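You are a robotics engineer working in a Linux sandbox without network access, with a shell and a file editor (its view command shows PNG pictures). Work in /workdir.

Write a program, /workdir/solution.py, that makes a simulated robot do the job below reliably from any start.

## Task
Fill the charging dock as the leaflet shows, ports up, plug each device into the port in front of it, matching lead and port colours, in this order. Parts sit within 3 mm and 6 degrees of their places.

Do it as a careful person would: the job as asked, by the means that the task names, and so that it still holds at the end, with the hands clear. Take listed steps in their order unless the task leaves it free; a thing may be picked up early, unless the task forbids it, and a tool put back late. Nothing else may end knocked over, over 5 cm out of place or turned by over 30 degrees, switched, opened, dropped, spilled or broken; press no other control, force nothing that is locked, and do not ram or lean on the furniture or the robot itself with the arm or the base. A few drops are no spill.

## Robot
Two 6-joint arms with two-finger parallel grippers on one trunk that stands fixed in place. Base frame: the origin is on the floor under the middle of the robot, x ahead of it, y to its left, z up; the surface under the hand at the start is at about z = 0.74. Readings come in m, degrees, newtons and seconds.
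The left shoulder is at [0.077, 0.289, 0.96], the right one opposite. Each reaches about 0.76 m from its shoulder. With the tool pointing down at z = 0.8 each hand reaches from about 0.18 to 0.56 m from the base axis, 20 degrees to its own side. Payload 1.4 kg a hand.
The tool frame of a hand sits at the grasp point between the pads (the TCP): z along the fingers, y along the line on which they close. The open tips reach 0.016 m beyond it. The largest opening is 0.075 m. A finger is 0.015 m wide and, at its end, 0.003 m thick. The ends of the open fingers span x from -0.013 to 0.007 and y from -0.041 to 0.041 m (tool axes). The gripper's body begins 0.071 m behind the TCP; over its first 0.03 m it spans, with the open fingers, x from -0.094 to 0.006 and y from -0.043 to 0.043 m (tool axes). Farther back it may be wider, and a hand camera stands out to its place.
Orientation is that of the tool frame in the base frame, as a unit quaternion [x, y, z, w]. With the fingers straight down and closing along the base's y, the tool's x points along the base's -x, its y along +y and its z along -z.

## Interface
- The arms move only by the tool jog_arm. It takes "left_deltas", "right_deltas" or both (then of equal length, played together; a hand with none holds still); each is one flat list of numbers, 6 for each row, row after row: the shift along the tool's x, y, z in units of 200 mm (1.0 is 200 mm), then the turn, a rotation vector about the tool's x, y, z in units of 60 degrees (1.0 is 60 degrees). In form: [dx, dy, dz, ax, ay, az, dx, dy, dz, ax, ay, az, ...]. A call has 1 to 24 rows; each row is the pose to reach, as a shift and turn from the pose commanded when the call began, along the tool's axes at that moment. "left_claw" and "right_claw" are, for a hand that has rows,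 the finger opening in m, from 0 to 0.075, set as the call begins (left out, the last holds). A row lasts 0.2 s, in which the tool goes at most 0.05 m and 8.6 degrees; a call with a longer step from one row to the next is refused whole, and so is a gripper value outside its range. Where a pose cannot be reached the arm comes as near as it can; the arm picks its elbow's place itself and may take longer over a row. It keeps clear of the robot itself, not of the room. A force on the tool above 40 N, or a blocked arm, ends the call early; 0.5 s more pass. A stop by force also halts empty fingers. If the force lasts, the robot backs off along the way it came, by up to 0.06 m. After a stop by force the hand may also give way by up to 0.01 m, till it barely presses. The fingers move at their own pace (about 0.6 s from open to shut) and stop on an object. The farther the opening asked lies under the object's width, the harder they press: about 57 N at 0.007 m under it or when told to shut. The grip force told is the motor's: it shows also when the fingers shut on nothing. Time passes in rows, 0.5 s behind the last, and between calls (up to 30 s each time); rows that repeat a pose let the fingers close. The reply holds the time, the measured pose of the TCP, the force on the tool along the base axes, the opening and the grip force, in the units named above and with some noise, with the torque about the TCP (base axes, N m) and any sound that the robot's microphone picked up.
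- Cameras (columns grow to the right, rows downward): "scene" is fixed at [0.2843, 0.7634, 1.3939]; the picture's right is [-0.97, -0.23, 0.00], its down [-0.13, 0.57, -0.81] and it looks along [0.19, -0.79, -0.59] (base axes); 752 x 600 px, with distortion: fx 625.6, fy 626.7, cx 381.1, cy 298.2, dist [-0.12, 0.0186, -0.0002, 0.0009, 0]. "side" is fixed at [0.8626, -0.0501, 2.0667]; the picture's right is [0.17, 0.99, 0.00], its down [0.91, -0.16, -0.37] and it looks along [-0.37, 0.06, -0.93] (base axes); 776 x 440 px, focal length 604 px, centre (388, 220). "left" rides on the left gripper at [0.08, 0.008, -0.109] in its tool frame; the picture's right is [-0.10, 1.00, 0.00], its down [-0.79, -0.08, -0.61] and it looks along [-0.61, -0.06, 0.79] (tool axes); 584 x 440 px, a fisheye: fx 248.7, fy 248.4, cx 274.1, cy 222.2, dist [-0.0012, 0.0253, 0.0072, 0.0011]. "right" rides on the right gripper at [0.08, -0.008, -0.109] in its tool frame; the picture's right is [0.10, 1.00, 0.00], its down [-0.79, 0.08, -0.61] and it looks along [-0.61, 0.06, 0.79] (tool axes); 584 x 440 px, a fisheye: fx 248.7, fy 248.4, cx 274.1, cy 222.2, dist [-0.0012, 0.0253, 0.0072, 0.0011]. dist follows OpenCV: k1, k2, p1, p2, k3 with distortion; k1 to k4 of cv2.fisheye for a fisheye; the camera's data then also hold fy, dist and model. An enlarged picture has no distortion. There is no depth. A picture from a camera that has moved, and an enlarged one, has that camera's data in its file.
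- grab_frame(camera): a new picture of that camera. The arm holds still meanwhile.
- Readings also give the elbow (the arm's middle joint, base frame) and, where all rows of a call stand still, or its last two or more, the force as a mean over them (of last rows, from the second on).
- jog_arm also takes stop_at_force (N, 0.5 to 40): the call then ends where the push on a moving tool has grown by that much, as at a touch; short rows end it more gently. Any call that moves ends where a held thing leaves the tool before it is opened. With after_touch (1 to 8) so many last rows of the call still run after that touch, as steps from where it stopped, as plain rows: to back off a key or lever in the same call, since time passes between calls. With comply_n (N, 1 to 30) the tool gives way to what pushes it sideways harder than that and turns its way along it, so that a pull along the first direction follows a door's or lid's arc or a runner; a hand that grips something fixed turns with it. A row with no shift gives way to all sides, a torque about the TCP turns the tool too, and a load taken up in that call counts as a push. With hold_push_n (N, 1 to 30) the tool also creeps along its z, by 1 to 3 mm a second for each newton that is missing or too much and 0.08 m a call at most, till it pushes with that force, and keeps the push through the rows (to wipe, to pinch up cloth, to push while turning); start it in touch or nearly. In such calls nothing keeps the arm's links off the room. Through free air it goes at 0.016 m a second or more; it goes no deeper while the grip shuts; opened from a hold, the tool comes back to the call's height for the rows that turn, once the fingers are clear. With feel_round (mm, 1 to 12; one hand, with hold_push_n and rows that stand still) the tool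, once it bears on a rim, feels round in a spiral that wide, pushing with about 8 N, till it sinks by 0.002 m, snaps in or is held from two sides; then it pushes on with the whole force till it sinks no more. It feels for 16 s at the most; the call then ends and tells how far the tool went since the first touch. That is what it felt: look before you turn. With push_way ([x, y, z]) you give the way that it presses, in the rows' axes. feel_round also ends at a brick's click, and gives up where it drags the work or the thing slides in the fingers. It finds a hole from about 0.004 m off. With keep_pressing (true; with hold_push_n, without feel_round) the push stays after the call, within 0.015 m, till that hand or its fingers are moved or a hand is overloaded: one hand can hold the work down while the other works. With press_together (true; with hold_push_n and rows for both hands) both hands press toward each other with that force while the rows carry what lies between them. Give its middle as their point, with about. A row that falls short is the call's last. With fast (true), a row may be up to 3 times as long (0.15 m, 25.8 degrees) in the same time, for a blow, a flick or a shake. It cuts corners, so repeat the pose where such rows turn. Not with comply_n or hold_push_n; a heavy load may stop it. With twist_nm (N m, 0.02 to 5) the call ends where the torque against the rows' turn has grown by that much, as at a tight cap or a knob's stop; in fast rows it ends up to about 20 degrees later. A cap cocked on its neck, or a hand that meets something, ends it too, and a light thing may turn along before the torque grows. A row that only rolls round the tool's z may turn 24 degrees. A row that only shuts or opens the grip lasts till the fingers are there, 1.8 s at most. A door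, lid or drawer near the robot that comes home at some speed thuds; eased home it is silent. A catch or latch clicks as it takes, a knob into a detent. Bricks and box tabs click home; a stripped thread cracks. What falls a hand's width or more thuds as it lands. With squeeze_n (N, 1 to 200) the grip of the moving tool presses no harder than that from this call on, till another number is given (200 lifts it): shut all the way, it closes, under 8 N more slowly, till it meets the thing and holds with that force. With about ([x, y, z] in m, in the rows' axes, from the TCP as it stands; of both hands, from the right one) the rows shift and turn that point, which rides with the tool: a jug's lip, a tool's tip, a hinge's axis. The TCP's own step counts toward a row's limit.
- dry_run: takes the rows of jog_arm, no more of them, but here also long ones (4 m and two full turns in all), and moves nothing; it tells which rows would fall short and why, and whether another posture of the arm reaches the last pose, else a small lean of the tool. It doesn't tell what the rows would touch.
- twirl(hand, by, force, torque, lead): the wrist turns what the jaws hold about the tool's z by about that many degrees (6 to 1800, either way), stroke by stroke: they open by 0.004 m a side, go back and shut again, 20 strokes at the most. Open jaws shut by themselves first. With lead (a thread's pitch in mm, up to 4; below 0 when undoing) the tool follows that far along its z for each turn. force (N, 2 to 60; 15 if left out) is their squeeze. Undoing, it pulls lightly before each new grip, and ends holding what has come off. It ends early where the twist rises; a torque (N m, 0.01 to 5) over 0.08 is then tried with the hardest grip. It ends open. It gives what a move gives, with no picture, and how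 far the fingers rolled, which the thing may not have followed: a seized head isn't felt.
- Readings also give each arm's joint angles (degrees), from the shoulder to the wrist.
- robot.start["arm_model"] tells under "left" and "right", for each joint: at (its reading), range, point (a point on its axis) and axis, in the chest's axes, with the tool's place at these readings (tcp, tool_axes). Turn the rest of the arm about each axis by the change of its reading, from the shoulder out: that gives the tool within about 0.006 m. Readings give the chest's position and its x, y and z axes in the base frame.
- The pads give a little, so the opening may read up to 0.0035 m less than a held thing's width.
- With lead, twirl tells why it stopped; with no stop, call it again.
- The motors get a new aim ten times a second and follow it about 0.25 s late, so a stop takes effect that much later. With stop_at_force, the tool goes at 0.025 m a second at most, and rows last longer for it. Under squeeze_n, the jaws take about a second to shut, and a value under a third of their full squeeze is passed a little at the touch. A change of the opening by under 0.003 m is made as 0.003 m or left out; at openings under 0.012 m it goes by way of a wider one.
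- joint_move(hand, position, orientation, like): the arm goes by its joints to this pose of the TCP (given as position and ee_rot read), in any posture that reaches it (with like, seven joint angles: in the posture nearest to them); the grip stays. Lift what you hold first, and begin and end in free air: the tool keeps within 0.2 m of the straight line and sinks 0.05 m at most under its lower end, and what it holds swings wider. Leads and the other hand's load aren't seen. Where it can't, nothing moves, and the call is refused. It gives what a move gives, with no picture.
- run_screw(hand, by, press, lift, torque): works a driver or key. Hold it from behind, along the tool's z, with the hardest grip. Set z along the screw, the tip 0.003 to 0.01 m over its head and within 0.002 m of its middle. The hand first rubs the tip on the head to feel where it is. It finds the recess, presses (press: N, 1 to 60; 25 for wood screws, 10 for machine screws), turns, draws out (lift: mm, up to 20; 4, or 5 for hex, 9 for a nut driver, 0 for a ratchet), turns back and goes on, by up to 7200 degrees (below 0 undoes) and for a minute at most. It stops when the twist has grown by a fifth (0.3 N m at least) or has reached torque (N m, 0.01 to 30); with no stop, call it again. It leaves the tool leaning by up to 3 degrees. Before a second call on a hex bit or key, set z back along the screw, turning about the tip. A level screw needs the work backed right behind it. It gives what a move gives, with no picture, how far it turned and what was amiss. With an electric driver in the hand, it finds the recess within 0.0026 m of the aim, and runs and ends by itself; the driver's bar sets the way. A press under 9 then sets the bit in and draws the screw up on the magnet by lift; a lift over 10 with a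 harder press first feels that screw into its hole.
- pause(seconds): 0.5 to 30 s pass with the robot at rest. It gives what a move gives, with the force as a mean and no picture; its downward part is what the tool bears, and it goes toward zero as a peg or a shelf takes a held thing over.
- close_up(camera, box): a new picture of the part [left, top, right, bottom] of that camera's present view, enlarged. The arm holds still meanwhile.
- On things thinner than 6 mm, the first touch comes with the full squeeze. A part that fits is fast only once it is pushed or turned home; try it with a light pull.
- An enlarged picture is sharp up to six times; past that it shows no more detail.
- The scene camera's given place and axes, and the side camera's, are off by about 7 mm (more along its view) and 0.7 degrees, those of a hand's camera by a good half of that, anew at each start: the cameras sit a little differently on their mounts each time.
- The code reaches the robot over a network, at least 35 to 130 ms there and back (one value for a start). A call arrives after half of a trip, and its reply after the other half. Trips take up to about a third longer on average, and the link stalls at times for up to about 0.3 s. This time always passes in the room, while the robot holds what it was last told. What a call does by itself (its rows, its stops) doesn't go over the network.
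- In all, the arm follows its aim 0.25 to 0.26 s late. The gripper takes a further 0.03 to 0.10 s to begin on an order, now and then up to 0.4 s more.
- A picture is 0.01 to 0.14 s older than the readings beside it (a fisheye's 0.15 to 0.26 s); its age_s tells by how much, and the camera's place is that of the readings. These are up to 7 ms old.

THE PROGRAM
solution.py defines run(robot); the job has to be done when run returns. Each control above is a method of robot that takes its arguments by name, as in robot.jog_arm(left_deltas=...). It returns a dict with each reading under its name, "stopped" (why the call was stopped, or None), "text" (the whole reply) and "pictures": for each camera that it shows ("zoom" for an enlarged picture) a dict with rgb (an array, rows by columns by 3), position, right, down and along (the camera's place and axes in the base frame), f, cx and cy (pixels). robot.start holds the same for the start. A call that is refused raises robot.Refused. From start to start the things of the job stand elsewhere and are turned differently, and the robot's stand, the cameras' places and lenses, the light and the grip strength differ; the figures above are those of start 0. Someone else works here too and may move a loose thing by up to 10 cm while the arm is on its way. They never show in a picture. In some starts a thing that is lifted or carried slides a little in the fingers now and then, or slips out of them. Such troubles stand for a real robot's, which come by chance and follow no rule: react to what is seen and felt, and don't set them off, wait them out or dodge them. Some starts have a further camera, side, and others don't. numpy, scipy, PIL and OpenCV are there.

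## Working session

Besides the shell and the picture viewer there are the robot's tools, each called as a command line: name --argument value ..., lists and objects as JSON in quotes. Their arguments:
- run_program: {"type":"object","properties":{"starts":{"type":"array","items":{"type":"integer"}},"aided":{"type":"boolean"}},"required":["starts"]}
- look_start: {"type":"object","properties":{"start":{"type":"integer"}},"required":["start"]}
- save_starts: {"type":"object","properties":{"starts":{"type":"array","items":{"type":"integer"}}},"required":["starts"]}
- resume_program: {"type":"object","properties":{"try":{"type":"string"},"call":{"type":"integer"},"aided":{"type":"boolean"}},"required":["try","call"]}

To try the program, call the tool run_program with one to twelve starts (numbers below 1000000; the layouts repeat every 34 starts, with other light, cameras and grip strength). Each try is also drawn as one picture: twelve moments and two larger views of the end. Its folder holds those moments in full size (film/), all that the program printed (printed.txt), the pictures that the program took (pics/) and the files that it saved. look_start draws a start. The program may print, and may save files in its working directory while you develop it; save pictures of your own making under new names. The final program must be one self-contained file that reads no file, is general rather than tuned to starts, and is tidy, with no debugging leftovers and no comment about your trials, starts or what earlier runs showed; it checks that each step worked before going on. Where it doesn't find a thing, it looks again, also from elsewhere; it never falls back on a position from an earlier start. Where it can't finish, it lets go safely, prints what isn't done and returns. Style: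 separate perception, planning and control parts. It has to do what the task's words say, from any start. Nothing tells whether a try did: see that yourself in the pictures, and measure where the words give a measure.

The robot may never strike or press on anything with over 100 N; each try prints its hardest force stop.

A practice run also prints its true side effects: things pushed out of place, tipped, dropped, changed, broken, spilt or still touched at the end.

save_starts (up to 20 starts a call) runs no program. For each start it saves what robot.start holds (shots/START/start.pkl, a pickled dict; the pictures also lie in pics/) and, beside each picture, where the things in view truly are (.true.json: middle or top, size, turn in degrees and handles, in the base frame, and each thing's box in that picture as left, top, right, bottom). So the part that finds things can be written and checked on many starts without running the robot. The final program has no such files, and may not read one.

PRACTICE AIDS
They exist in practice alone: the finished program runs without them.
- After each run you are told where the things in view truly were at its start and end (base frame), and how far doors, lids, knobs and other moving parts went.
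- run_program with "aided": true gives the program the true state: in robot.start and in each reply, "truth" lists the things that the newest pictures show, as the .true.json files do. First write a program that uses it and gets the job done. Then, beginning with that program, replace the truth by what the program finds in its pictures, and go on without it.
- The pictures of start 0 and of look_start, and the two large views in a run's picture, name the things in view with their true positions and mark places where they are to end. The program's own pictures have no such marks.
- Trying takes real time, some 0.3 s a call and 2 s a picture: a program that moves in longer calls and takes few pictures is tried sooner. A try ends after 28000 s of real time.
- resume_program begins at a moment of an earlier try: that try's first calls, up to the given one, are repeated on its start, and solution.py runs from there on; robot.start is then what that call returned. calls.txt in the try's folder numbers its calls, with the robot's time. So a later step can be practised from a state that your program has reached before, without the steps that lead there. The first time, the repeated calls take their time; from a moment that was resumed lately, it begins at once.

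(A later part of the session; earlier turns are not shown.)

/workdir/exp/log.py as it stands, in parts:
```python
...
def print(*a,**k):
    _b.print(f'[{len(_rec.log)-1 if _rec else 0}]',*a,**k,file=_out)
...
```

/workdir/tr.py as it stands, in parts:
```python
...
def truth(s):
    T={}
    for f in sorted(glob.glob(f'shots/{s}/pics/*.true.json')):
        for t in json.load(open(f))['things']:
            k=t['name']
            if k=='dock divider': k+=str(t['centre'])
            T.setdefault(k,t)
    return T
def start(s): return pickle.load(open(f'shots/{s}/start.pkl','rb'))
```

```bash
cd /workdir && cat src/20_view.py src/30_dock.py src/32_fingers.py
```

```text
# ======================================================================
# Perception: pictures and edge fitting
# ======================================================================

class View:
    """A picture with its lens, and the camera's pose in the base frame."""

    def __init__(self, picture, table=None):
        self.rgb = picture["rgb"]
        self.height, self.width = self.rgb.shape[:2]
        self.focal = np.array([picture["f"], picture.get("fy", picture["f"])], float)
        self.centre = np.array([picture["cx"], picture["cy"]], float)
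        self.lens = picture.get("model")
        self.dist = np.array(picture.get("dist", []), float)
        axes = np.array([picture["right"], picture["down"], picture["along"]], float).T
        self.told = pose(picture["position"], Rotation.from_matrix(axes).as_matrix())
        self.frame = self.told
        self.blockers = []
        self.image = cv2.GaussianBlur(self.rgb.astype(np.float32), (0, 0), 0.7)
        self.table = self.table_colour() if table is None else table

    @property
    def eye(self):
        return self.frame[:3, 3]

    def pixels(self, points):
        """Pixels of points that are given in the camera's own axes."""
        points = np.asarray(points, float)
        side, depth = points[..., :2], points[..., 2:]
        if self.lens == "fisheye":
            radius = np.maximum(np.linalg.norm(side, axis=-1, keepdims=True), 1e-9)
            angle = np.arctan2(radius, depth)
            flat = side / radius * angle * np.polyval(np.r_[self.dist[::-1], 1], angle ** 2)
            return np.where(angle < 1.13, flat * self.focal + self.centre, -1e4)
        flat = side / np.maximum(depth, 1e-4)
        if self.lens:
            k1, k2, p1, p2, k3 = self.dist
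            x, y = flat[..., 0], flat[..., 1]
            r2 = np.minimum(x * x + y * y, 1.5)
            gain = 1 + r2 * (k1 + r2 * (k2 + r2 * k3))
            flat = np.stack([x * gain + 2 * p1 * x * y + p2 * (r2 + 2 * x * x),
                             y * gain + p1 * (r2 + 2 * y * y) + 2 * p2 * x * y], -1)
        return np.clip(flat * self.focal + self.centre, -1e4, 1e4)

    def project(self, points):
        return self.pixels(apply(inverse(self.frame), points))

    def rays(self, pixels):
        """Unit directions, in the base frame, of the lines of sight through pixels."""
        pixels = np.asarray(pixels, float).reshape(-1, 1, 2)
        matrix = np.array([[self.focal[0], 0, self.centre[0]], [0, self.focal[1], self.centre[1]], [0, 0, 1]])
        if self.lens == "fisheye":
            flat = cv2.fisheye.undistortPoints(pixels, matrix, self.dist)
        else:
            flat = cv2.undistortPoints(pixels, matrix, self.dist if self.lens else None)
        flat = flat.reshape(-1, 2)
        return unit(np.c_[flat, np.ones(len(flat))]) @ self.frame[:3, :3].T

    def on_level(self, pixels, z):
        rays = self.rays(pixels)
        return self.eye + rays * ((z - self.eye[2]) / np.minimum(rays[:, 2], -1e-3))[:, None]

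    def shows(self, pixels, margin=2):
        u, v = pixels[..., 0], pixels[..., 1]
        return (u >= margin) & (v >= margin) & (u < self.width - 1 - margin) & (v < self.height - 1 - margin)

    def sees(self, points, others=()):
        """Whether points are in the picture, and hidden neither by the robot nor by other solids."""
        return self.shows(self.project(points)) & in_sight(self.eye, points, [*self.blockers, *others])

    def box_around(self, points, margin):
        """The part of the picture that holds some points, no smaller than enlarging is worth."""
        pixels = self.project(points)
        pixels = pixels[pixels[:, 0] > -1e3]
        if not len(pixels):
            raise Setback("the camera looks the wrong way")
        size = np.array([self.width, self.height]) - 1
        low, high = np.clip(pixels.min(0) - margin, 0, size), np.clip(pixels.max(0) + margin, 0, size)
        half = np.maximum((high - low) / 2, 42)
        middle = np.clip((low + high) / 2, half, size - half)
        return [int(value) for value in np.r_[middle - half, middle + half]]

    def sample(self, pixels, layer=None):
        """Values of the picture, or of a layer of the same size, between pixels."""
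        layer = self.image if layer is None else layer
        flat = pixels.reshape(-1, 2).astype(np.float32)
        padded = np.resize(flat, (-(-len(flat) // 1024), 1024, 2))
        values = cv2.remap(layer, padded[..., 0], padded[..., 1], cv2.INTER_LINEAR)
        values = values.reshape((-1,) + layer.shape[2:])[:len(flat)]
        return values.reshape(pixels.shape[:-1] + layer.shape[2:])

    def table_colour(self):
        """The commonest light colour among the pixels that look at the work area."""
        pixels = self.project(level_grid((0.2, 0.7), (-0.55, 0.5), TABLE_Z, 0.006))
        colours = self.sample(pixels[self.shows(pixels)])
        if len(colours) < 30:
            colours = self.image[::6, ::6].reshape(-1, 3)
        light = colours[colours[:, 1] > 0.6 * np.percentile(colours[:, 1], 90)]
        return np.maximum(np.median(light, axis=0), 1.0)


def level_grid(xs, ys, z, step):
    x, y = np.meshgrid(np.arange(*xs, step), np.arange(*ys, step), indexing="ij")
    return np.stack([x, y, np.full_like(x, z)], -1)


def likeness(ratios, name):
    """How much colours, as multiples of the table's, resemble a tint under some shading."""
    tint = TINTS[name]
    logs = np.log(np.maximum(ratios, 0.02) / tint.ratios)
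    shade = logs.mean(-1)
    hue = np.sum((logs - shade[..., None]) ** 2, -1)
    return np.exp(-0.5 * (hue / tint.hue_spread ** 2 + (shade / tint.shade_spread) ** 2))


@dataclass
class Edges:
    """Points on edges, each with the edge's direction and a direction across it.

    `contrast` is the change of colour to expect when crossing that way, zero if unknown.
    `inside` then names the tint that is left behind, if that is known.
    """
    points: np.ndarray
    along: np.ndarray
    across: np.ndarray
    contrast: np.ndarray
    inside: np.ndarray

    @staticmethod
    def line(start, end, across, inside="", outside="", step=2 * MM):
        start, end = np.asarray(start, float), np.asarray(end, float)
        count = max(3, int(np.linalg.norm(end - start) / step))
        points = start + (np.arange(count)[:, None] + 0.5) / count * (end - start)
        contrast = np.subtract(TINTS[outside].ratios, TINTS[inside].ratios) if outside else np.zeros(3)
        directions = (np.tile(unit(v), (count, 1)) for v in (end - start, across, contrast))
        return Edges(points, *directions, np.full(count, "" if outside else inside, "U12"))

    @staticmethod
    def rectangle(centre, size, inside="", outside="", corner=MM, step=2 * MM):
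        """The outline of a level rectangle, short of its corners."""
        sides = []
        for (out, run), sign in itertools.product(((0, 1), (1, 0)), (-1, 1)):
            middle = np.asarray(centre, float) + sign * size[out] / 2 * np.eye(3)[out]
            half = (size[run] / 2 - corner) * np.eye(3)[run]
            sides.append(Edges.line(middle - half, middle + half, sign * np.eye(3)[out], inside, outside, step))
        return Edges.join(sides)

    @staticmethod
    def join(parts):
        return Edges(*(np.concatenate(column) for column in zip(*(vars(part).values() for part in parts))))

    def placed(self, frame):
        rotation = frame[:3, :3].T
        return Edges(apply(frame, self.points), self.along @ rotation, self.across @ rotation, self.contrast, self.inside)

    def __getitem__(self, chosen):
        return Edges(*(column[chosen] for column in vars(self).values()))


@dataclass
class Matches:
    """Where the edges of a model were found in one view."""
    view: View
    points: np.ndarray
    pixels: np.ndarray
    normals: np.ndarray
    weights: np.ndarray
    sought: int

    def errors(self, frame):
        return np.sum((self.view.project(apply(frame, self.points)) - self.pixels) * self.normals, -1)


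def match_edges(view, edges, frame, reach, faintest=2.0):
    """Looks across each edge of a model, up to `reach` metres either way, for a colour step."""
    to_camera = inverse(view.frame) @ frame
    points = apply(to_camera, edges.points)
    pixels = view.pixels(points)
    tangents = unit(view.pixels(apply(to_camera, edges.points + 0.2 * MM * edges.along)) - pixels)
    normals = tangents[:, ::-1] * [1, -1]
    outward = np.sum((view.pixels(apply(to_camera, edges.points + 0.2 * MM * edges.across)) - pixels) * normals, -1)
    normals = normals * np.where(outward < 0, -1, 1)[:, None]
    shown = view.shows(pixels, 4) & (points[:, 2] > 0.02) & in_sight(view.eye, apply(frame, edges.points), view.blockers)
    if not shown.any():
        return Matches(view, edges.points[shown], pixels[shown], normals[shown], np.zeros(0), 0)
    edges, pixels, tangents, normals = edges[shown], pixels[shown], tangents[shown], normals[shown]
    span = float(np.clip(reach * view.focal[0] / np.median(np.linalg.norm(points[shown], axis=1)), 2.0, 70))
    offsets = np.arange(-np.ceil(span) - 1.5, np.ceil(span) + 1.6, 0.5)
    spots = pixels[:, None] + offsets[:, None] * normals[:, None]
    profile = sum(view.sample(spots + k * tangents[:, None]) for k in (-1.5, 0, 1.5)) / 3
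    slope = profile[:, 2:] - profile[:, :-2]
    known = np.any(edges.contrast != 0, axis=1)
    strength = np.where(known[:, None], np.einsum("nkc,nc->nk", slope, edges.contrast),
                        np.linalg.norm(slope, axis=-1))
    strength = strength * (view.shows(spots[:, 2:], 2) & view.shows(spots[:, :-2], 2))
    before, middle, after = strength[:, :-2], strength[:, 1:-1], strength[:, 2:]
    offsets = offsets[2:-2]
    peaks = (middle >= before) & (middle > after) & (middle > faintest)
    merit = peaks * np.sqrt(np.maximum(middle, 0)) * np.exp(-0.5 * (offsets / (0.8 * span)) ** 2)
    for name in set(edges.inside) - {""}:
        own = edges.inside == name
        like = np.pad(likeness(profile[own] / view.table, name), ((0, 0), (3, 3)), "edge")
        merit[own] *= 0.1 + like[:, :-10] * (1 - 0.7 * like[:, 10:])
    rows, best = np.arange(len(merit)), merit.argmax(1)
    found = merit[rows, best] > 0
    before, middle, after = before[rows, best], middle[rows, best], after[rows, best]
    offset = offsets[best] + 0.25 * (before - after) / np.minimum(before - 2 * middle + after, -1e-6)
    weights = np.clip(middle / 8.0, 0.2, 1.0)
    return Matches(view, edges.points[found], (pixels + offset[:, None] * normals)[found],
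                   normals[found], weights[found], len(found))


@dataclass
class Fit:
    """A fitted pose, the information on its nudges, and how well the edges bear it out."""
    frame: np.ndarray
    information: np.ndarray
    support: float
    count: int

    def spread(self):
        """Largest standard deviation of the position, in metres."""
        covariance = np.linalg.inv(self.information + 1e-3 * np.eye(6))
        return float(np.sqrt(np.linalg.eigvalsh(covariance[:3, :3])[-1]))


def fit_pose(views, model, guess, prior, reaches, start=None, edge_noise=1.5):
    """Moves a model from its guessed pose onto the edges of the views.

    `model(view, frame)` gives the edges to expect, `prior` the standard deviations of the
    guess along its own axes, `reaches` the search width of each round in metres.
    """
    frame = guess if start is None else start
    steps = np.diag([1e-5] * 3 + [1e-4] * 3)
    stiffness = np.diag(1 / np.asarray(prior) ** 2)
    for reach in reaches:
        found = [match_edges(view, model(view, frame), frame, reach) for view in views]
        weights = np.concatenate([m.weights for m in found])
        if len(weights) < 8:
            return Fit(frame, np.zeros((6, 6)), 0.0, 0)
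        widths = np.concatenate([np.full(len(m.weights), reach * m.view.focal[0] / np.linalg.norm(
            m.view.eye - frame[:3, 3])) for m in found])
        for share in (0.6, 0.35, 0.2, 0.12):
            errors = np.concatenate([m.errors(frame) for m in found])
            slopes = np.stack([(np.concatenate([m.errors(nudged(frame, s)) for m in found]) - errors) / s.sum()
                               for s in steps], 1)
            trust = weights / (1 + (errors / np.maximum(share * widths, 0.7)) ** 2) ** 2 / edge_noise ** 2
            information = slopes.T @ (slopes * trust[:, None])
            pull = stiffness @ gap(frame, guess) - slopes.T @ (trust * errors)
            frame = nudged(frame, np.linalg.solve(information + stiffness, pull))
    close = np.abs(np.concatenate([m.errors(frame) for m in found])) < np.maximum(0.15 * widths, 1.0)
    return Fit(frame, information, close.sum() / sum(m.sought for m in found), int(close.sum()))



def outline(block, eye, step):
    """The silhouette of a block with rounded edges, for an eye given in the block's part frame."""
    inner, sides = block.size / 2 - block.rounding, []
    for run, signs in itertools.product(range(3), itertools.product((-1, 1), repeat=2)):
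        along, corner = np.eye(3)[run], np.roll(np.r_[0, signs], run)
        middle = block.centre + corner * inner
        across = unit(np.cross(along, eye - middle))
        across = across * np.sign(across @ corner)
        if np.all(across * corner >= 0):
            middle, half = middle + block.rounding * across, along * (inner[run] - 0.3 * MM)
            sides.append(Edges.line(middle - half, middle + half, across, block.tint, step=step))
    return Edges.join(sides)


def shape_edges(shape, view, frame, others=()):
    """The edges of a part that a view should show, with other solids standing around."""
    eye = apply(inverse(frame), view.eye)
    parts = []
    for block in shape.blocks:
        edges = outline(block, eye, shape.size.max() / 45)
        rest = [other.solid() for other in shape.blocks if other is not block]
        parts.append(edges[in_sight(eye, edges.points, rest, 0.0)])
    if shape.has_port and eye[2] > shape.size[2] + 10 * MM:
        parts.append(Edges.rectangle(shape.size[2] * Z, SOCKET_RIM, corner=0.7 * MM, step=MM))
    edges = Edges.join(parts)
    return edges[in_sight(view.eye, apply(frame, edges.points), others, -0.5 * MM)]

# ======================================================================
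# Perception: the dock
# ======================================================================

def dock_edges():
    parts = [Edges.rectangle((0, 0, 0), DOCK_SIZE, "dock", "table", 2 * MM, 5 * MM)]
    for y in SLOT_Y:
        parts.append(Edges.rectangle((ROW_X, y, 0), SLOT_SIZE, "hole", "dock", MM, 4 * MM))
    for y, size, colour in zip(BAY_Y, POCKET_SIZES, COLOURS):
        parts.append(Edges.rectangle((ROW_X, y, 0), size, "hole", "dock", MM, 4 * MM))
        parts.append(Edges.rectangle((PORT_X, y, 0), (30 * MM, 36 * MM), colour, "dock", 5.5 * MM))
        parts.append(Edges.rectangle((PORT_X, y, 0), (20 * MM, 26 * MM), "dock", colour, 1.5 * MM))
    return Edges.join(parts)


DOCK_EDGES = dock_edges()


def search_dock(view):
    """Slides the pattern of the port rings over a level view; gives a score and a pose."""
    step, top = 2 * MM, TABLE_Z + DOCK_SIZE[2]
    grid = level_grid((0.15, 0.85), (-0.55, 0.4), top, step)
    pixels = view.project(grid)
    ratios = view.sample(pixels) / view.table
    shown = view.shows(pixels)
    layers = {name: likeness(ratios, name) * shown for name in ("red", "blue", "yellow")}
    layers["white"] = np.clip(ratios.min(-1) - 0.4, 0, 0.6) * shown
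    layers["dock"] = likeness(ratios, "dock") * shown
    ring = np.array([(x, y) for x in (-12.5, 12.5) for y in (-12, -4, 4, 12)]
                    + [(x, y) for x in (-6, 6) for y in (-15.5, 15.5)]) * MM
    around = np.array([(-21, 0), (21, 0), (0, -27), (0, 27), (-6, -7), (6, 7)]) * MM
    size = np.array(grid.shape[:2]) - 160

    def mean_at(name, spots, yaw):
        cells = np.rint(spots @ turn(Z, yaw)[:2, :2].T / step).astype(int) + 80
        return sum(layers[name][i:i + size[0], j:j + size[1]] for i, j in cells) / len(cells)

    best = (0.0, None)
    for yaw in np.arange(-45, 46, 3.0):
        score = sum(np.sqrt(mean_at(name, ring + (PORT_X, y), yaw) * mean_at("dock", around + (PORT_X, y), yaw))
                    * (0.4 if name == "white" else 1.0) for name, y in zip(COLOURS, BAY_Y))
        i, j = np.unravel_index(score.argmax(), score.shape)
        if score[i, j] > best[0]:
            best = (float(score[i, j]), flat_pose(*grid[i + 80, j + 80], yaw))
    return best



def finger_edges(opening):
    """The outline of the fingers as their own camera sees it, in the tool frame."""
    strokes = [([(4.7, 0.1, 15.3), (-5.1, 0, 14.95), (-17.7, 0, 0.9), (-34.7, 1.15, -18)], -Y),
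               ([(5.8, 2.9, 15), (6, 7.65, -12.4), (6.2, 14.9, -30)], Y),
               ([(5.4, 0.25, 14.93), (6.2, 2.4, 15.15)], Z)]
    parts = []
    for (corners, across), mirror in itertools.product(strokes, ((1, 1, 1), (1, -1, 1))):
        corners = (np.array(corners) * MM + opening / 2 * Y) * mirror
        for start, end in zip(corners, corners[1:]):
            trim = 0.1 * (end - start)
            parts.append(Edges.line(start + trim, end - trim, across * mirror, "finger", "table",
                                    np.linalg.norm(end - start) / 14))
    return Edges.join(parts)
```

```bash
cd /workdir && cat src/50_kin.py src/52_calib.py src/54_plan.py src/70_arm.py
```

```text
# ======================================================================
# Planning: the arm's kinematics
# ======================================================================

JOINTS = [0, 1, 3, 4, 5, 6]
DOWN = np.diag([-1.0, 1.0, -1.0])


def hand_rotation(yaw=0.0, tilt=0.0):
    """Fingers down and camera toward the robot, then tilted fingers-forward, then yawed."""
    return turn(Z, yaw) @ turn(-Y, tilt) @ DOWN


class Chain:
    """Forward and inverse kinematics of one arm. Angles are in degrees."""

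    def __init__(self, model, chest):
        self.home = np.array(model["at"])[JOINTS]
        self.limits = np.array(model["range"])[JOINTS]
        self.points = apply(chest, np.array(model["point"])[JOINTS])
        self.axes = unit(np.array(model["axis"])[JOINTS] @ chest[:3, :3].T)
        self.tool = chest @ pose(model["tcp"], Rotation.from_matrix(np.array(model["tool_axes"]).T).as_matrix())
        self.twists = pose(np.cross(self.points, self.axes), cross_matrix(self.axes)) - np.diag([0, 0, 0, 1])
        self.side = np.sign(self.points[0, 1])
        base, shoulder, elbow, wrist, knuckle, flange = self.points
        crossing = flange + self.axes[5] * np.dot(knuckle - flange, self.axes[5])
        self.crossing = np.r_[apply(inverse(self.tool), crossing), 1]
        self.root = np.r_[base[:2], shoulder[2]]
        self.lengths = np.linalg.norm([shoulder - self.root, elbow - shoulder, wrist - elbow, crossing - wrist], axis=1)
        self.zero = np.zeros(6)
        self.zero = self.home - self.solve(self.tool)[0]

    def links(self, angles):
        """Points and axes of the joints, and the pose of the tool."""
        changes = np.radians(angles - self.home)[..., None, None]
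        steps = np.eye(4) + np.sin(changes) * self.twists + (1 - np.cos(changes)) * (self.twists @ self.twists)
        frames = np.stack(list(itertools.accumulate(np.moveaxis(steps, -3, 0), np.matmul)), -3)
        points = dot(frames[..., :3, :3], self.points[:, None]) + frames[..., :3, 3]
        return points, dot(frames[..., :3, :3], self.axes[:, None]), frames[..., 5, :, :] @ self.tool

    def forward(self, angles):
        return self.links(angles)[2]

    def solve(self, tool):
        """Joint angles for a tool pose, and how many metres are left before the arm is stretched."""
        offset, upper, lower, drop = self.lengths
        crossing = (tool @ self.crossing)[..., :3] - self.root
        bearing = np.arctan2(crossing[..., 1], crossing[..., 0])
        out = unit(crossing * (1, 1, 0))
        tool_x, tool_y, tool_z = (tool[..., :3, k] for k in range(3))
        pitch = np.arctan2(dot(tool_z, out), tool_z[..., 2]) % (2 * np.pi)
        swing = np.arcsin(np.clip(dot(tool_z, np.cross(Z, out)), -1, 1))
        hinge = np.cos(pitch)[..., None] * out - np.sin(pitch)[..., None] * Z
        roll = np.arctan2(dot(hinge, tool_y), dot(hinge, tool_x))
        far = dot(crossing, out) - offset - drop * np.sin(pitch)
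        high = crossing[..., 2] - drop * np.cos(pitch)
        span = np.hypot(far, high)
        bend = np.arccos(np.clip((span ** 2 - upper ** 2 - lower ** 2) / (2 * upper * lower), -1, 1))
        lean = np.arctan2(far, high) - np.arctan2(lower * np.sin(bend), upper + lower * np.cos(bend))
        angles = [-self.side * bearing, lean, bend, pitch - lean - bend, self.side * swing, self.side * roll]
        return np.degrees(np.stack(angles, -1)) + self.zero, upper + lower - span

    def slack(self, tool):
        """Room to the nearest limit: degrees of a joint, or millimetres of stretch."""
        angles, spare = self.solve(tool)
        return np.minimum(np.minimum(angles - self.limits[:, 0], self.limits[:, 1] - angles).min(-1), spare / MM)


def chains_of(start):
    chest = pose(start["chest position"], Rotation.from_matrix(np.array(start["chest axes"]).T).as_matrix())
    return {hand: Chain(start["arm_model"][hand], chest) for hand in ("left", "right")}

def adjoint(frame):
    """Carries a 6-vector from a frame's own axes to the axes that the frame is given in."""
    rotation = frame[:3, :3]
    return np.block([[rotation, cross_matrix(frame[:3, 3]) @ rotation], [np.zeros((3, 3)), rotation]])


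class Calibration:
    """Learns, from sightings of the dock, where a hand truly is for a given reading.

    It estimates the seat of the camera, the seat of the arm, and each joint's zero and sag.
    """

    PRIOR = np.r_[spreads(4, 0.45), spreads(8, [1.0, 1.2, 0.5]), np.radians([0.8, 0.8, 1.2, 2, 2, 2.5]),
                  np.radians([1e-3, 0.1, 0.2, 0.4, 0.8, 0.5])]
    WOBBLE = spreads(0.45, 0.1)
    LINK_MIDDLES = np.array([[0, 0.5, 0.5, 0, 0, 0], [0, 0, 0.5, 0.5, 0, 0], [0, 0, 0, 0, 1, 0]])
    HAND_MIDDLES = np.array([(-0.044, 0, -0.16), (-0.04, 0, -0.1)])
    BORNE = np.triu(np.ones((6, 5)), -1) * [1.0, 0.9, 0.45, 0.4, 0.6]

    def __init__(self, chain, nominal_mount):
        self.chain, self.nominal_mount = chain, nominal_mount
        self.values = np.zeros(len(self.PRIOR))
        self.covariance = np.diag(self.PRIOR ** 2)
        self.sightings, self.seats = [], []

    @property
    def mount(self):
        """The camera's pose in the tool frame."""
        return nudged(self.nominal_mount, self.values[:6])

    def posture(self, reading):
        """The joint angles behind a reading, and the torques that the arm's weight puts on them."""
        angles = self.chain.solve(reading)[0]
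        points, axes, tool = self.chain.links(angles)
        places = np.concatenate([self.LINK_MIDDLES @ points, apply(tool, self.HAND_MIDDLES)], -2)
        levers = np.cross(places[..., None, :, :] - points[..., None, :], -9.81 * Z)
        torques = dot(dot(levers, axes[..., None, :]), self.BORNE)
        return angles, torques, inverse(tool) @ reading

    def bent(self, posture):
        """Points and axes of the joints, and the pose of the tool, as they truly are."""
        angles, torques, remainder = posture
        root = pose(self.chain.root)
        seat = nudged(root, self.values[6:12]) @ inverse(root)
        points, axes, tool = self.chain.links(angles + np.degrees(self.values[12:18] + self.values[18:] * torques))
        return apply(seat, points), axes @ seat[:3, :3].T, seat @ tool @ remainder

    def true_tool(self, reading):
        return self.bent(self.posture(reading))[2]

    def reading_for(self, tool):
        reading = tool
        for _ in range(3):
            reading = reading @ inverse(self.true_tool(reading)) @ tool
        return reading

    def camera_and_slopes(self, posture):
        points, axes, tool = self.bent(posture)
        camera = tool @ self.mount
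        joints = np.vstack([np.cross(axes, camera[:3, 3] - points) @ camera[:3, :3], axes @ camera[:3, :3]])
        joints = np.hstack([joints[:6], joints[6:]]).T
        return camera, np.hstack([np.eye(6), adjoint(inverse(camera) @ pose(self.chain.root)), joints, joints * posture[1]])

    def add_sighting(self, reading, camera, dock, information):
        """Takes in a camera pose that was measured against the dock."""
        carry = adjoint(inverse(camera) @ dock)
        noise = carry @ np.linalg.inv(information + np.diag(spreads(100, 30) ** -2)) @ carry.T
        self.sightings.append((self.posture(reading), camera, np.linalg.inv(noise + np.diag(self.WOBBLE ** 2))))
        self.refit(3 if len(self.sightings) < 8 else 1)

    def add_seat(self, mount, information):
        """Takes in a camera seat that was measured against the fingers."""
        self.seats.append((mount, information))
        self.refit(2)

    def refit(self, rounds):
        for _ in range(rounds):
            normal = np.diag(self.PRIOR ** -2.0)
            pull = -normal @ self.values
            for mount, information in self.seats:
                normal[:6, :6] += information
                pull[:6] += information @ gap(self.mount, mount)
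            for posture, measured, information in self.sightings:
                camera, slopes = self.camera_and_slopes(posture)
                error = gap(camera, measured)
                expected = np.linalg.inv(information) + slopes @ self.covariance @ slopes.T
                trust = 1 / (1 + (error @ np.linalg.solve(expected, error) / 40) ** 2)
                normal += trust * slopes.T @ information @ slopes
                pull += trust * slopes.T @ information @ error
            self.values = self.values + np.linalg.solve(normal, pull)
        self.covariance = np.linalg.inv(normal)



# ======================================================================
# Planning: keeping clear
# ======================================================================

NO_LOAD = np.zeros((0, 3))


def hand_spheres(opening):
    """Centres and radii of spheres that cover the hand, with more to spare away from the fingertips."""
    groups = []
    for z in (15.5, 11, 6, 0, -6, -12, -19, -27, -35, -44, -53, -62, -71):
        points = np.vstack(finger_section(z, opening, 3 + int((16 - z) / 12)))
        groups.append((points / MM, np.clip((10 - z) / 12, 0, 5)))
    groups += [(lattice((-80, -56, -32, -8), (-36, -12, 12, 36), [-86]), 22), (lattice([-44], [0], (-120, -150, -185)), 40),
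               (lattice(range(0, 80, 13), (-5, 5), [-118]), 10), (lattice([87], (-9, 9), [-118]), 19)]
    return (np.vstack([points for points, _ in groups]) * MM,
            np.concatenate([np.full(len(points), radius) for points, radius in groups]) * MM)


class Planner:
    """Tests poses of one arm against the things around it and finds ways between them."""

    MARGIN = 16 * MM
    EFFORT = np.array([1.0, 0.8, 0.6, 0.5, 0.5, 0.35])

    def __init__(self, chain, calibration):
        self.chain, self.calibration = chain, calibration
        self.random = np.random.default_rng(0)

    def slack(self, tools):
        return self.chain.slack(self.calibration.reading_for(tools))

    def clearance(self, tools, solids, opening, load=NO_LOAD):
        """How far the arm and its load stay from the table and the solids, for a stack of poses."""
        hand, radii = hand_spheres(opening)
        joints, axes, _ = self.chain.links(self.chain.solve(tools)[0])
        forearm = joints[:, 2:3] + np.linspace(0.4, 1, 4)[:, None] * (joints[:, 3:4] - joints[:, 2:3])
        motor = (tools @ self.chain.crossing)[:, None, :3] + 0.06 * self.chain.side * axes[:, 4:5]
        centres = np.concatenate([apply(tools, np.vstack([hand, load])), forearm, motor], 1)
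        radii = np.broadcast_to(np.r_[radii, np.zeros(len(load)), np.full(5, 0.047)], centres.shape[:2])
        room = centres[..., 2] - TABLE_Z - radii
        for solid in solids:
            low, high = solid.corners.min(0), solid.corners.max(0)
            near = np.maximum(low - centres, centres - high).max(-1) < radii + 2 * self.MARGIN
            room[near] = np.minimum(room[near], solid.distance(centres[near]) - radii[near])
        return np.minimum(room.min(1), 2 * self.MARGIN)

    def sweep(self, start, goal, step, degrees):
        """Tool poses on the straight way between two sets of joint angles, without the first."""
        coarse = self.chain.forward(np.linspace(start, goal, 13))
        distance, angle = apart(coarse[:-1], coarse[1:])
        count = int(12 * max(distance.max() / step, angle.max() / degrees)) + 1
        return self.chain.forward(np.linspace(start, goal, count + 1)[1:])

    def route(self, start, goal, solids, opening, load=NO_LOAD):
        """Joint angles of the corners of a free way between two tool poses."""
        ends = np.array([start, goal])
        tight = self.clearance(ends, solids, opening, load)
        end_angles, end_slack = self.chain.solve(ends)[0], self.slack(ends).min()

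        def free(a, b):
            tools = self.sweep(a, b, 12 * MM, 4.0)
            reach = [distance + 0.002 * angle for distance, angle in (apart(end, tools) for end in ends)]
            needed = np.minimum(self.MARGIN, np.min(tight[:, None] + 0.15 * np.array(reach), 0)) - 1.5 * MM
            return (self.slack(tools).min() > min(1.0, end_slack - 0.5)
                    and np.all(self.clearance(tools, solids, opening, load) > needed))

        if free(*end_angles):
            return end_angles
        for scatter in (0.6, 1.0, 1.5, 1.5):
            nodes = np.vstack([end_angles, self.stopovers(ends, scatter, solids, opening, load)])
            cost = np.linalg.norm((nodes[:, None] - nodes) * self.EFFORT, axis=-1) + 8.0
            cost[0, 1] = cost[1, 0] = 0
            known = set()
            for _ in range(120):
                lengths, before = dijkstra(cost, indices=1, return_predecessors=True)
                if np.isinf(lengths[0]):
                    break
                path = [0]
                while path[-1] != 1:
                    path.append(before[path[-1]])
                for a, b in zip(path, path[1:]):
                    if (a, b) not in known and not free(nodes[a], nodes[b]):
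                        cost[a, b] = cost[b, a] = 0
                        break
                    known.add((a, b))
                else:
                    return nodes[path]
        raise Setback("no free way for the arm")

    def stopovers(self, ends, scatter, solids, opening, load):
        """Free postures above both ends of a way and around its middle."""
        lifts = lattice((0, -0.03, -0.07), [0], (0.025, 0.05, 0.09, 0.14))
        above = np.concatenate([shifted(end, lifts) for end in ends])
        a, b = self.chain.solve(ends)[0]
        angles = a + self.random.random((260, 1)) * (b - a)
        angles += scatter * (self.random.normal(size=(260, 6)) * (8, 12, 14, 18, 10, 18) + (0, -10, 0, -8, 0, 0))
        tools = np.concatenate([above, self.chain.forward(np.clip(angles, *self.chain.limits.T))])
        tools = tools[self.slack(tools) > 3]
        return self.chain.solve(tools[self.clearance(tools, solids, opening, load) > self.MARGIN][:70])[0]

    def viewpoints(self, target, distances, solids, opening, swing=60, count=400):
        """Free tool poses from which the camera has a point in clear view, ahead of the fingers."""
        draw = lambda low, high: self.random.uniform(low, high, count)
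        bearing = np.degrees(np.arctan2(*(target - self.chain.root)[1::-1]))
        rotations = hand_rotation(0.6 * bearing + draw(-swing, swing), draw(-15, 55))
        offsets = self.calibration.mount[:3, 3] + turn(-Y, draw(2, 20)) @ Z * draw(*distances)[:, None]
        tools = pose(target - dot(rotations, offsets[:, None]), rotations)
        tools = tools[self.slack(tools) > 7]
        return tools[self.clearance(tools, solids, opening) > self.MARGIN]


# ======================================================================
# Control: one arm
# ======================================================================

ROW_UNITS = np.r_[[0.2] * 3, [np.radians(60)] * 3]
WIDE_OPEN = 0.075


class Arm:
    """Moves one arm to true poses and takes pictures with its camera."""

    def __init__(self, robot, name, chain):
        self.robot, self.name, self.chain = robot, name, chain
        self.lens = View(robot.start["pictures"][name])
        self.calibration = Calibration(chain, inverse(chain.tool) @ self.lens.told)
        self.planner = Planner(chain, self.calibration)
        self.table = self.lens.table
        self.take(robot.start)
        self.command = self.reading
        self.load = NO_LOAD

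    def take(self, reply):
        rotation = Rotation.from_quat(reply[f"{self.name}_ee_rot"]).as_matrix()
        self.reading = pose(reply[f"{self.name}_position"], rotation)
        self.opening = float(np.clip(reply[f"{self.name}_width"], 0, WIDE_OPEN))
        self.force = np.array(reply[f"{self.name}_ft_force"])

    @property
    def tool(self):
        """Where the tool truly is."""
        return self.calibration.true_tool(self.reading)

    @property
    def aim(self):
        """Where the tool would be if nothing held it back."""
        return self.calibration.true_tool(self.command)

    def play(self, tools, rest=1, claw=None, **options):
        """Runs through true poses, one a row. Tells whether it got to the end; a hard knock is a setback."""
        readings = self.calibration.reading_for(np.concatenate([tools] + [tools[-1:]] * rest))
        if claw is not None:
            options[f"{self.name}_claw"] = float(np.clip(claw, 0, WIDE_OPEN))
        for rows in np.array_split(readings, -(-len(readings) // 24)):
            deltas = (gap(self.command, rows) / ROW_UNITS).ravel().tolist()
            try:
                reply = self.robot.jog_arm(**{f"{self.name}_deltas": deltas}, **options)
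            except self.robot.Refused as refusal:
                raise Setback(f"the {self.name} arm refused a move: {refusal}") from None
            self.take(reply)
            self.command = rows[-1]
            if reply["stopped"] or "out of reach" in reply["text"]:
                self.command = self.reading
                if reply["stopped"] and "as much as was asked" in reply["stopped"]:
                    return False
                raise Setback(f"the {self.name} arm was stopped: {reply['stopped'] or 'out of reach'}")
        return True

    def slide(self, tool, step=12 * MM, **options):
        """Goes straight to a pose."""
        return self.play(line(self.aim, tool, step), **options)

    def travel(self, tool, solids, pace=1.0):
        """Goes to a pose by a free way."""
        corners = self.planner.route(self.aim, tool, solids, self.opening, self.load)
        legs = [self.planner.sweep(a, b, pace * 42 * MM, pace * 7.5) for a, b in zip(corners, corners[1:])]
        self.play(np.concatenate([np.concatenate([leg, leg[-1:]]) for leg in legs]))
        distance, angle = apart(self.command, self.reading)
        if distance > 4 * MM or angle > 0.8:
            self.command = self.reading
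            self.slide(tool)

    def settle(self, tool, tolerance=0.6 * MM):
        """Shakes the joints' friction off around a pose close by, till the readings agree with it."""
        swing = np.array([1.5, -1.2, 0.9, -0.6, 0.3, 0])[:, None] * MM * np.ones(3)
        for _ in range(3):
            self.play(np.concatenate([line(self.aim, tool), shifted(tool, swing)]), rest=0)
            if apart(self.command, self.reading)[0] < tolerance:
                return
            self.command = nudged(self.command, 0.7 * gap(self.command, self.reading))

    def set_fingers(self, opening, **options):
        self.play(self.aim[None], rest=3, claw=opening, **options)

    def posed(self, picture):
        view = View(picture, self.table)
        self.reading = view.told @ inverse(self.calibration.nominal_mount)
        view.frame = self.tool @ self.calibration.mount
        view.blockers = [solid.placed(self.tool) for solid in gripper_solids(self.opening)]
        return view

    def glance(self):
        """A wide picture."""
        return self.posed(self.robot.grab_frame(camera=self.name)["pictures"][self.name])

    def look(self, points, margin=6):
        """A close picture of some points, as far as the camera covers them."""
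        self.lens.frame = self.tool @ self.calibration.mount
        box = self.lens.box_around(points, margin)
        return self.posed(self.robot.close_up(camera=self.name, box=box)["pictures"]["zoom"])

    def lens_at(self, tool):
        """The wide camera as it would be at a pose, for telling what it would see."""
        self.lens.frame = tool @ self.calibration.mount
        self.lens.blockers = [solid.placed(tool) for solid in gripper_solids(self.opening)]
        return self.lens
```

```bash
cd /workdir && cat exp/e3.py exp/e3m.py exp/log.py tr.py rp.py build.py mont.py
```

```text
U=np.r_[[1000]*3,[57.3]*3]
FINE=[4*MM,3*MM,2*MM,1.2*MM,.8*MM]
STAND=[Solid.box(pose((.05,y,.87)),(.11,.11,.26)) for y in(-.3,.3)]
def first_dock(robot):
    best=None
    for cam in('side','scene'):
        v=View(robot.start['pictures'][cam]); sc,F=search_dock(v)
        if sc>1.1:
            f=fit_pose([v],lambda v,fr:DOCK_EDGES,F,spreads([15,15,1],[.3,.3,4]),[6*MM,4*MM,3*MM,2*MM])
            return flat_pose(*f.frame[:2,3],.776,yaw_of(f.frame))
def sight(a,dock):
    v=a.look(apply(dock,lattice((-.06,.05),(-.11,.11),[0])),15)
    F=search_dock(v)[1] if len(a.calibration.sightings)<4 else dock
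    f=fit_pose([v],lambda v,fr:DOCK_EDGES,F,spreads(30,8),[6*MM]+FINE)
    if f.support>.55: a.calibration.add_sighting(v.told@inverse(a.calibration.nominal_mount),dock@inverse(f.frame)@v.frame,dock,f.information)
    print('sight',round(f.support,2),gap(dock,f.frame)*U)
def seat(a):
    K=a.calibration
    for w in (.02,.075):
        a.set_fingers(w)
        v=a.look(apply(a.tool,lattice([.007],(-w/2-.012,w/2+.012),(.02,-.035)))); v.blockers=[]; v.frame=np.eye(4)
        E=finger_edges(a.opening)
        f=fit_pose([v],lambda v,F:E,inverse(K.mount),spreads(5,.6),[8*MM,6*MM]+FINE)
        m=inverse(f.frame); A=adjoint(m)
        print('seat',round(f.support,2),gap(K.nominal_mount,m)*U)
        if f.support>.6: K.add_seat(m,A.T@f.information@A)
def calib(a,dock,n=8):
    solids=STAND+[Solid.box(pose((.5,0,.81)),(.66,1.2,.16))]
    seat(a)
    T=a.planner.viewpoints(dock[:3,3],(.24,.34),solids,.075,swing=85,count=1500)
    q=a.chain.solve(T)[0]; ch=[int(np.argmin(apart(a.tool,T)[1]))]
    for k in range(n-1): ch.append(int(np.linalg.norm(q[:,None]-q[ch],axis=-1).min(1).argmax()))
    while ch:
        i=min(ch,key=lambda i:np.linalg.norm(q[i]-a.chain.solve(a.tool)[0])); ch.remove(i)
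        a.travel(T[i],solids); sight(a,dock)
def park(a):
    a.travel(pose((0.24,a.chain.side*0.52,0.99),hand_rotation(a.chain.side*30,10)),STAND+[Solid.box(pose((.5,0,.81)),(.66,1.2,.16))])
def truth_solids(T,dock):
    S=STAND+[Solid.box(dock@pose(-DOCK_SIZE[2]/2*Z),DOCK_SIZE)]
    for t in T:
        if 'size' in t and 'plug' not in t['name']: S.append(Solid.box(flat_pose(*t['centre'],t['yaw']),np.array(t['size'])+.006))
    return S
def lying(shape,x,y,heading):
    R=turn(Z,heading)@np.array([[0,0,-1],[0,1,0],[1,0,0.]])@np.diag([-1,-1,1.])
    return pose(np.array([x,y,TABLE_Z+shape.size[0]/2])-R[:,2]*shape.size[2]/2,R)
def note(tag,v,*x): NOTES.append((tag,len(_rec.log)-1,v.frame,v.table,*x))
def shots(robot,p,r=.2):
    for cam in('scene','side'):
        v=View(robot.start['pictures'][cam]); robot.close_up(camera=cam,box=v.box_around(p+CUBE*2*r,0))
def run(robot):
    np.set_printoptions(linewidth=200,suppress=True,precision=2)
    C=chains_of(robot.start); dock=first_dock(robot); A={h:Arm(robot,h,C[h]) for h in C}
    for a in A.values(): park(a)
    a=A['right']; calib(a,dock); T=robot.start['truth']; S=truth_solids(T,dock); NOTES.append(('dock',dock))
    found={}
    for nm,shape in (('wide white plug',WIDE_PLUGS[1]),('narrow white plug',NARROW_PLUGS[1]),('narrow red plug',NARROW_PLUGS[0]),('wide red plug',WIDE_PLUGS[0])):
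        t=[t for t in T if t['name']==nm]
        if not t: continue
        t=t[0]; F=lying(shape,*t['centre'][:2],t['yaw']+90); V=[]
        for P in a.planner.viewpoints(np.array(t['centre']),(.17,.21),S,.075)[:2]:
            a.travel(P,S); v=a.look(apply(F,shape.skin()),14); V.append(v); note(nm,v,F)
        if not V: continue
        f=fit_pose(V,lambda v,fr:shape_edges(shape,v,fr),F,spreads([2,15,15],[5,1,1]),[14*MM,10*MM,6*MM]+FINE); print(nm,gap(F,f.frame)*U,f.support); found[nm]=f.frame
    F=found['wide red plug']; G=pose((0,0,.028),hand_rotation(0,55))
    H=shifted(F@G,(0,0,.035)); print('slack',a.planner.slack(F@G),a.planner.slack(H),a.planner.clearance((F@G)[None],S,.03))
    a.set_fingers(.032); a.travel(H,S); a.settle(H)
    v=a.look(apply(F,shape.skin()),14)
    f=fit_pose([v],lambda v,fr:shape_edges(shape,v,fr),F,spreads([2,4,4],[3,1,1]),FINE); print('hover',gap(F,f.frame)*U,f.support,f.frame[:3,3]); F=f.frame; note('hover',v,F)
    goal=F@G; low=apply(goal,(-.0051,0,.015))[2]-(F[2,3]-.0045); print('tip height',low*1000)
    goal=shifted(goal,(0,0,.0012-low)); a.slide(goal); a.settle(goal); print('force',a.force)
    v=a.look(apply(F,shape.skin()),14); note('down',v,F)
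    a.set_fingers(0.0); print('width',a.opening); I=inverse(a.tool)@F
    def measure(tag,I):
        v=a.look(apply(a.tool@I,shape.skin()),25)
        f=fit_pose([v],lambda v,fr:shape_edges(shape,v,fr),a.tool@I,spreads([1.5,.5,2],[1,3,1]),FINE); J=inverse(a.tool)@f.frame
        print(tag,gap(I,J)*U,f.support,gap(inverse(G),J)*U); note(tag,v,f.frame); return J,v
    I,v=measure('gripped',I); a.load=apply(I,shape.skin())
    a.slide(shifted(a.aim,(0,0,.05))); shots(robot,F[:3,3]); I,v=measure('lifted',I)
    port=dock@pose((PORT_X,BAY_Y[0],0))
    a.travel(shifted(port,(-.02,0,.04))@inverse(I),S,pace=.6); shots(robot,port[:3,3]+(-.05,-.08,0))
    a.slide(shifted(port,(0,0,.008))@inverse(I))
    for k,h in enumerate((.006,.003,.002)):
        a.settle(shifted(port,(0,0,h))@inverse(I),.4*MM); I,v=measure('over',I)
        f=fit_pose([v],lambda v,fr:DOCK_EDGES[in_sight(v.eye,apply(fr,DOCK_EDGES.points),[shape.solid(a.tool@I)])],dock,spreads(1.5,.3),FINE)
        port=f.frame@pose((PORT_X,BAY_Y[0],0)); print('dock',gap(dock,f.frame)*U,f.support,'plug-port',gap(port,a.tool@I)*U)
    for d in range(0,28,3):
        a.play(shifted(shifted(port,(0,0,-d*MM))@inverse(I),np.array([(.5,.5,.001),(-.5,-.5,.0005),(0,0,0)])*[MM,MM,1]))
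        print('push',d,gap(port,a.tool@I)*U,a.force,_rec.log[-1][2]['text'].count('click'))
        if d in(6,15,27): measure('pushed',I)
    a.slide(shifted(a.tool,(0,0,-.002))); a.set_fingers(.026); print(a.force)
    a.slide(nudged(a.aim,np.array([0,0,-.06,0,0,0]))); shots(robot,port[:3,3]+(-.05,-.08,0))
    v=a.look(apply(port,shape.skin()),25); note('after',v,port); park(a); shots(robot,port[:3,3]+(-.05,-.08,0))
import pickle as _pk, builtins as _b, io as _io, traceback as _tb
class _Rec:
    def __init__(s, robot):
        s._r=robot; s.start=robot.start; s.Refused=robot.Refused; s.log=[('start',{},s._strip(robot.start))]
    def _strip(s,r):
        d={k:v for k,v in r.items() if k!='pictures'}
        d['pictures']={k:{a:b for a,b in v.items() if a!='rgb'} for k,v in r.get('pictures',{}).items()}
        return d
    def __getattr__(s,name):
        f=getattr(s._r,name)
        def call(**kw):
            try: r=f(**kw)
            except s.Refused as e:
                s.log.append((name,kw,{'refused':str(e)})); raise
            s.log.append((name,kw,s._strip(r))); return r
        return call
_run=run
_out=_io.StringIO()
_rec=None
def print(*a,**k):
    _b.print(f'[{len(_rec.log)-1 if _rec else 0}]',*a,**k,file=_out)
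NOTES=[]
def run(robot):
    global _rec
    _rec=_Rec(robot)
    try: _run(_rec)
    except Exception:
        _tb.print_exc(file=_out)
    finally:
        _pk.dump((_rec.log,NOTES),open('log.pkl','wb'))
        open('out.txt','w').write(_out.getvalue())
        _b.print(_out.getvalue()[-300:])
import json,glob,pickle,numpy as np
def truth(s):
    T={}
    for f in sorted(glob.glob(f'shots/{s}/pics/*.true.json')):
        for t in json.load(open(f))['things']:
            k=t['name']
            if k=='dock divider': k+=str(t['centre'])
            T.setdefault(k,t)
    return T
def start(s): return pickle.load(open(f'shots/{s}/start.pkl','rb'))
import pickle,glob,json,numpy as np
from PIL import Image
def load_run(d):
    log,notes=pickle.load(open(f'{d}/log.pkl','rb'))
    return log,notes
def pic(d,i,log,cam=None):
    P=log[i][2]['pictures']; cam=cam or list(P)[0]
    p=dict(P[cam]); p['rgb']=np.array(Image.open(picfile(d,i,log,cam)).convert('RGB')); return p
_F={}
def picfile(d,i,log,cam=None):
    if i==0: return f'{d}/pics/000_{cam}.png'
    if d not in _F:
        fs=sorted((f for f in glob.glob(f'{d}/pics/*.png') if not f.split('/')[-1].startswith('000_')),key=lambda f:int(f.split('/')[-1].split('_')[0]))
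        ks=[k for k,l in enumerate(log) if k and l[2].get('pictures')]
        _F[d]=dict(zip(ks[::-1],fs[::-1]))
    return _F[d][i]
def draw(v,pts,col=(0,255,0),im=None,r=0,k=1):
    import cv2
    if im is None: im=cv2.resize(v.rgb,None,fx=k,fy=k,interpolation=cv2.INTER_CUBIC) if k!=1 else v.rgb.copy()
    for u in (v.project(pts)+.5)*k-.5:
        if abs(u).max()<5000: cv2.circle(im,tuple(int(round(x*8)) for x in u),int(r*8)+6,col,-1,cv2.LINE_AA,3)
    return im
def tile(ims,out,cols=3,w=None):
    import cv2
    if w: ims=[cv2.resize(i,(w,int(i.shape[0]*w/i.shape[1])),interpolation=cv2.INTER_AREA) for i in ims]
    h=max(i.shape[0] for i in ims); w=max(i.shape[1] for i in ims)
    W=np.zeros((h*((len(ims)+cols-1)//cols),w*cols,3),np.uint8)
    for k,i in enumerate(ims): W[k//cols*h:k//cols*h+i.shape[0],k%cols*w:k%cols*w+i.shape[1]]=i
    Image.fromarray(W).save(out)
import glob,sys
src=''.join(open(f).read() for f in sorted(glob.glob('/workdir/src/*.py')))
open('/workdir/lib.py','w').write(src.rstrip('\n')+'\n')
extra=''.join('\n\n'+open(f).read() for f in sys.argv[1:])
open('/workdir/solution.py','w').write(src.rstrip('\n')+'\n'+extra)
import sys
from PIL import Image, ImageDraw
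def mont(files,out,cols=2,w=776,label=True):
    ims=[Image.open(f).convert('RGB') for f in files]
    ims=[i.resize((w,int(i.height*w/i.width)),Image.LANCZOS) for i in ims]
    h=max(i.height for i in ims)
    W=Image.new('RGB',(w*cols,h*((len(ims)+cols-1)//cols)))
    for k,i in enumerate(ims):
        if label: ImageDraw.Draw(i).text((3,3),files[k].split('/')[-1],fill=(255,255,0))
        W.paste(i,((k%cols)*w,(k//cols)*h))
    W.save(out)
if __name__=='__main__':
    mont(sys.argv[4:],sys.argv[1],int(sys.argv[2]),int(sys.argv[3]))
```

View /workdir/start0/pics/000_scene.png

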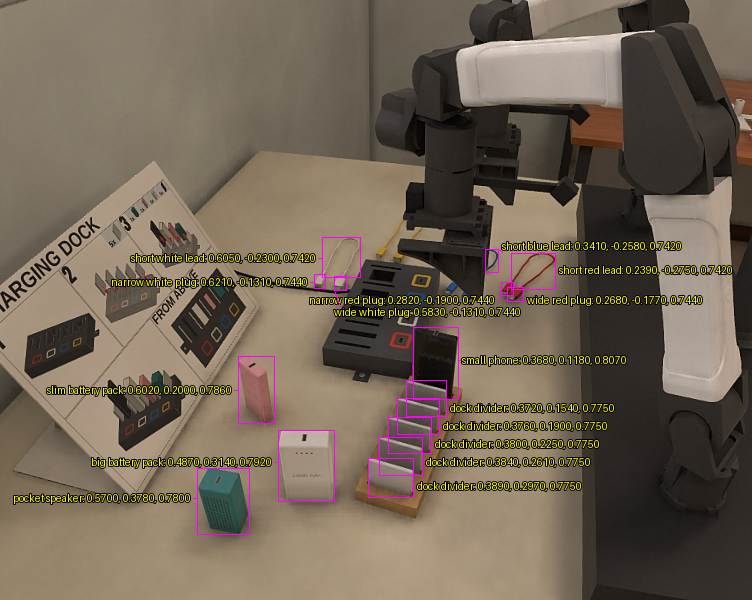

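View /workdir/start0/pics/000_side.png

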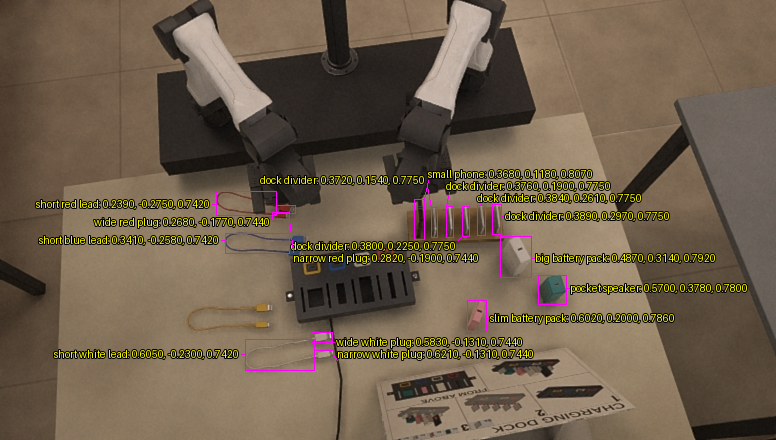

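```bash
cd /workdir && ls; ls tries 2>/dev/null | tail -20; ls shots/0 shots/0/pics; python3 -c "
from tr import *
for k,t in truth(0).items(): print(k,{a:b for a,b in t.items() if a!='name'})
print([s for s in range(34) if 'side' not in start(s)['pictures']])
"
```

```text
an1.py
an10.py
an11.py
an2.py
an3.py
an4.py
an5.py
an6.py
an7.py
an8.py
an9.py
build.py
cal.pkl
cal2.pkl
cam.py
docks.pkl
exp
lib.py
lib_old.py
mont.py
pics
rp.py
runs
shots
solution.py
src
src_old
start0
tr.py
shots/0:
pics
start.pkl

shots/0/pics:
000_left.json
000_left.png
000_left.true.json
000_right.json
000_right.png
000_right.true.json
000_scene.json
000_scene.png
000_scene.true.json
000_side.json
000_side.png
000_side.true.json
dock divider[0.389, 0.297, 0.775] {'centre': [0.389, 0.297, 0.775], 'size': [0.005, 0.056, 0.06], 'yaw': -97.0, 'tilt': 0, 'foot_top_z': [0.745, 0.805], 'box': [392, 149, 424, 199]}
dock divider[0.384, 0.261, 0.775] {'centre': [0.384, 0.261, 0.775], 'size': [0.005, 0.056, 0.06], 'yaw': -97.0, 'tilt': 0, 'foot_top_z': [0.745, 0.805], 'box': [373, 148, 401, 199]}
dock divider[0.38, 0.225, 0.775] {'centre': [0.38, 0.225, 0.775], 'size': [0.005, 0.056, 0.06], 'yaw': -97.0, 'tilt': 0, 'foot_top_z': [0.745, 0.805], 'box': [350, 145, 376, 197]}
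dock divider[0.376, 0.19, 0.775] {'centre': [0.376, 0.19, 0.775], 'size': [0.005, 0.056, 0.06], 'yaw': -97.0, 'tilt': 0, 'foot_top_z': [0.745, 0.805], 'box': [328, 143, 348, 196]}
dock divider[0.372, 0.154, 0.775] {'centre': [0.372, 0.154, 0.775], 'size': [0.005, 0.056, 0.06], 'yaw': -97.0, 'tilt': 0, 'foot_top_z': [0.745, 0.805], 'box': [304, 141, 319, 194]}
small phone {'centre': [0.368, 0.118, 0.807], 'size': [0.01, 0.059, 0.124], 'yaw': -97.0, 'tilt': 0, 'foot_top_z': [0.745, 0.869], 'box': [276, 139, 295, 225]}
big battery pack {'centre': [0.487, 0.314, 0.792], 'size': [0.026, 0.058, 0.104], 'yaw': 104.0, 'tilt': 0, 'foot_top_z': [0.74, 0.844], 'box': [387, 200, 429, 267]}
slim battery pack {'centre': [0.602, 0.2, 0.786], 'size': [0.017, 0.046, 0.092], 'yaw': -121.0, 'tilt': 0, 'foot_top_z': [0.74, 0.832], 'box': [320, 258, 351, 312]}
pocket speaker {'centre': [0.57, 0.378, 0.78], 'size': [0.032, 0.04, 0.08], 'yaw': 93.0, 'tilt': 0, 'foot_top_z': [0.74, 0.82], 'box': [423, 246, 441, 279]}
short red lead {'centre': [0.239, -0.275, 0.742], 'corners': [[0.277, -0.209, 0.744], [0.259, -0.197, 0.744], [0.199, -0.324, 0.742], [0.224, -0.338, 0.742]], 'top_z': 0.744, 'box': [6, 86, 79, 150]}
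wide red plug {'centre': [0.268, -0.177, 0.744], 'size': [0.017, 0.009, 0.035], 'yaw': -24.0, 'tilt': 90, 'foot_top_z': [0.74, 0.749], 'box': [69, 113, 95, 135]}
narrow red plug {'centre': [0.282, -0.19, 0.744], 'size': [0.013, 0.008, 0.032], 'yaw': -16.0, 'tilt': 90, 'foot_top_z': [0.74, 0.748], 'box': [68, 127, 91, 142]}
short white lead {'centre': [0.605, -0.23, 0.742], 'corners': [[0.62, -0.296, 0.742], [0.622, -0.151, 0.744], [0.584, -0.153, 0.744], [0.595, -0.298, 0.742]], 'top_z': 0.744, 'box': [107, 267, 151, 287]}
wide white plug {'centre': [0.583, -0.131, 0.744], 'size': [0.017, 0.009, 0.035], 'yaw': 2.0, 'tilt': 90, 'foot_top_z': [0.74, 0.749]}
narrow white plug {'centre': [0.621, -0.131, 0.744], 'size': [0.013, 0.008, 0.032], 'yaw': 2.0, 'tilt': 90, 'foot_top_z': [0.74, 0.748]}
short blue lead {'centre': [0.341, -0.258, 0.742], 'corners': [[0.376, -0.188, 0.744], [0.347, -0.176, 0.744], [0.314, -0.319, 0.742], [0.337, -0.324, 0.742]], 'top_z': 0.744, 'box': [38, 152, 102, 191]}
[]
```

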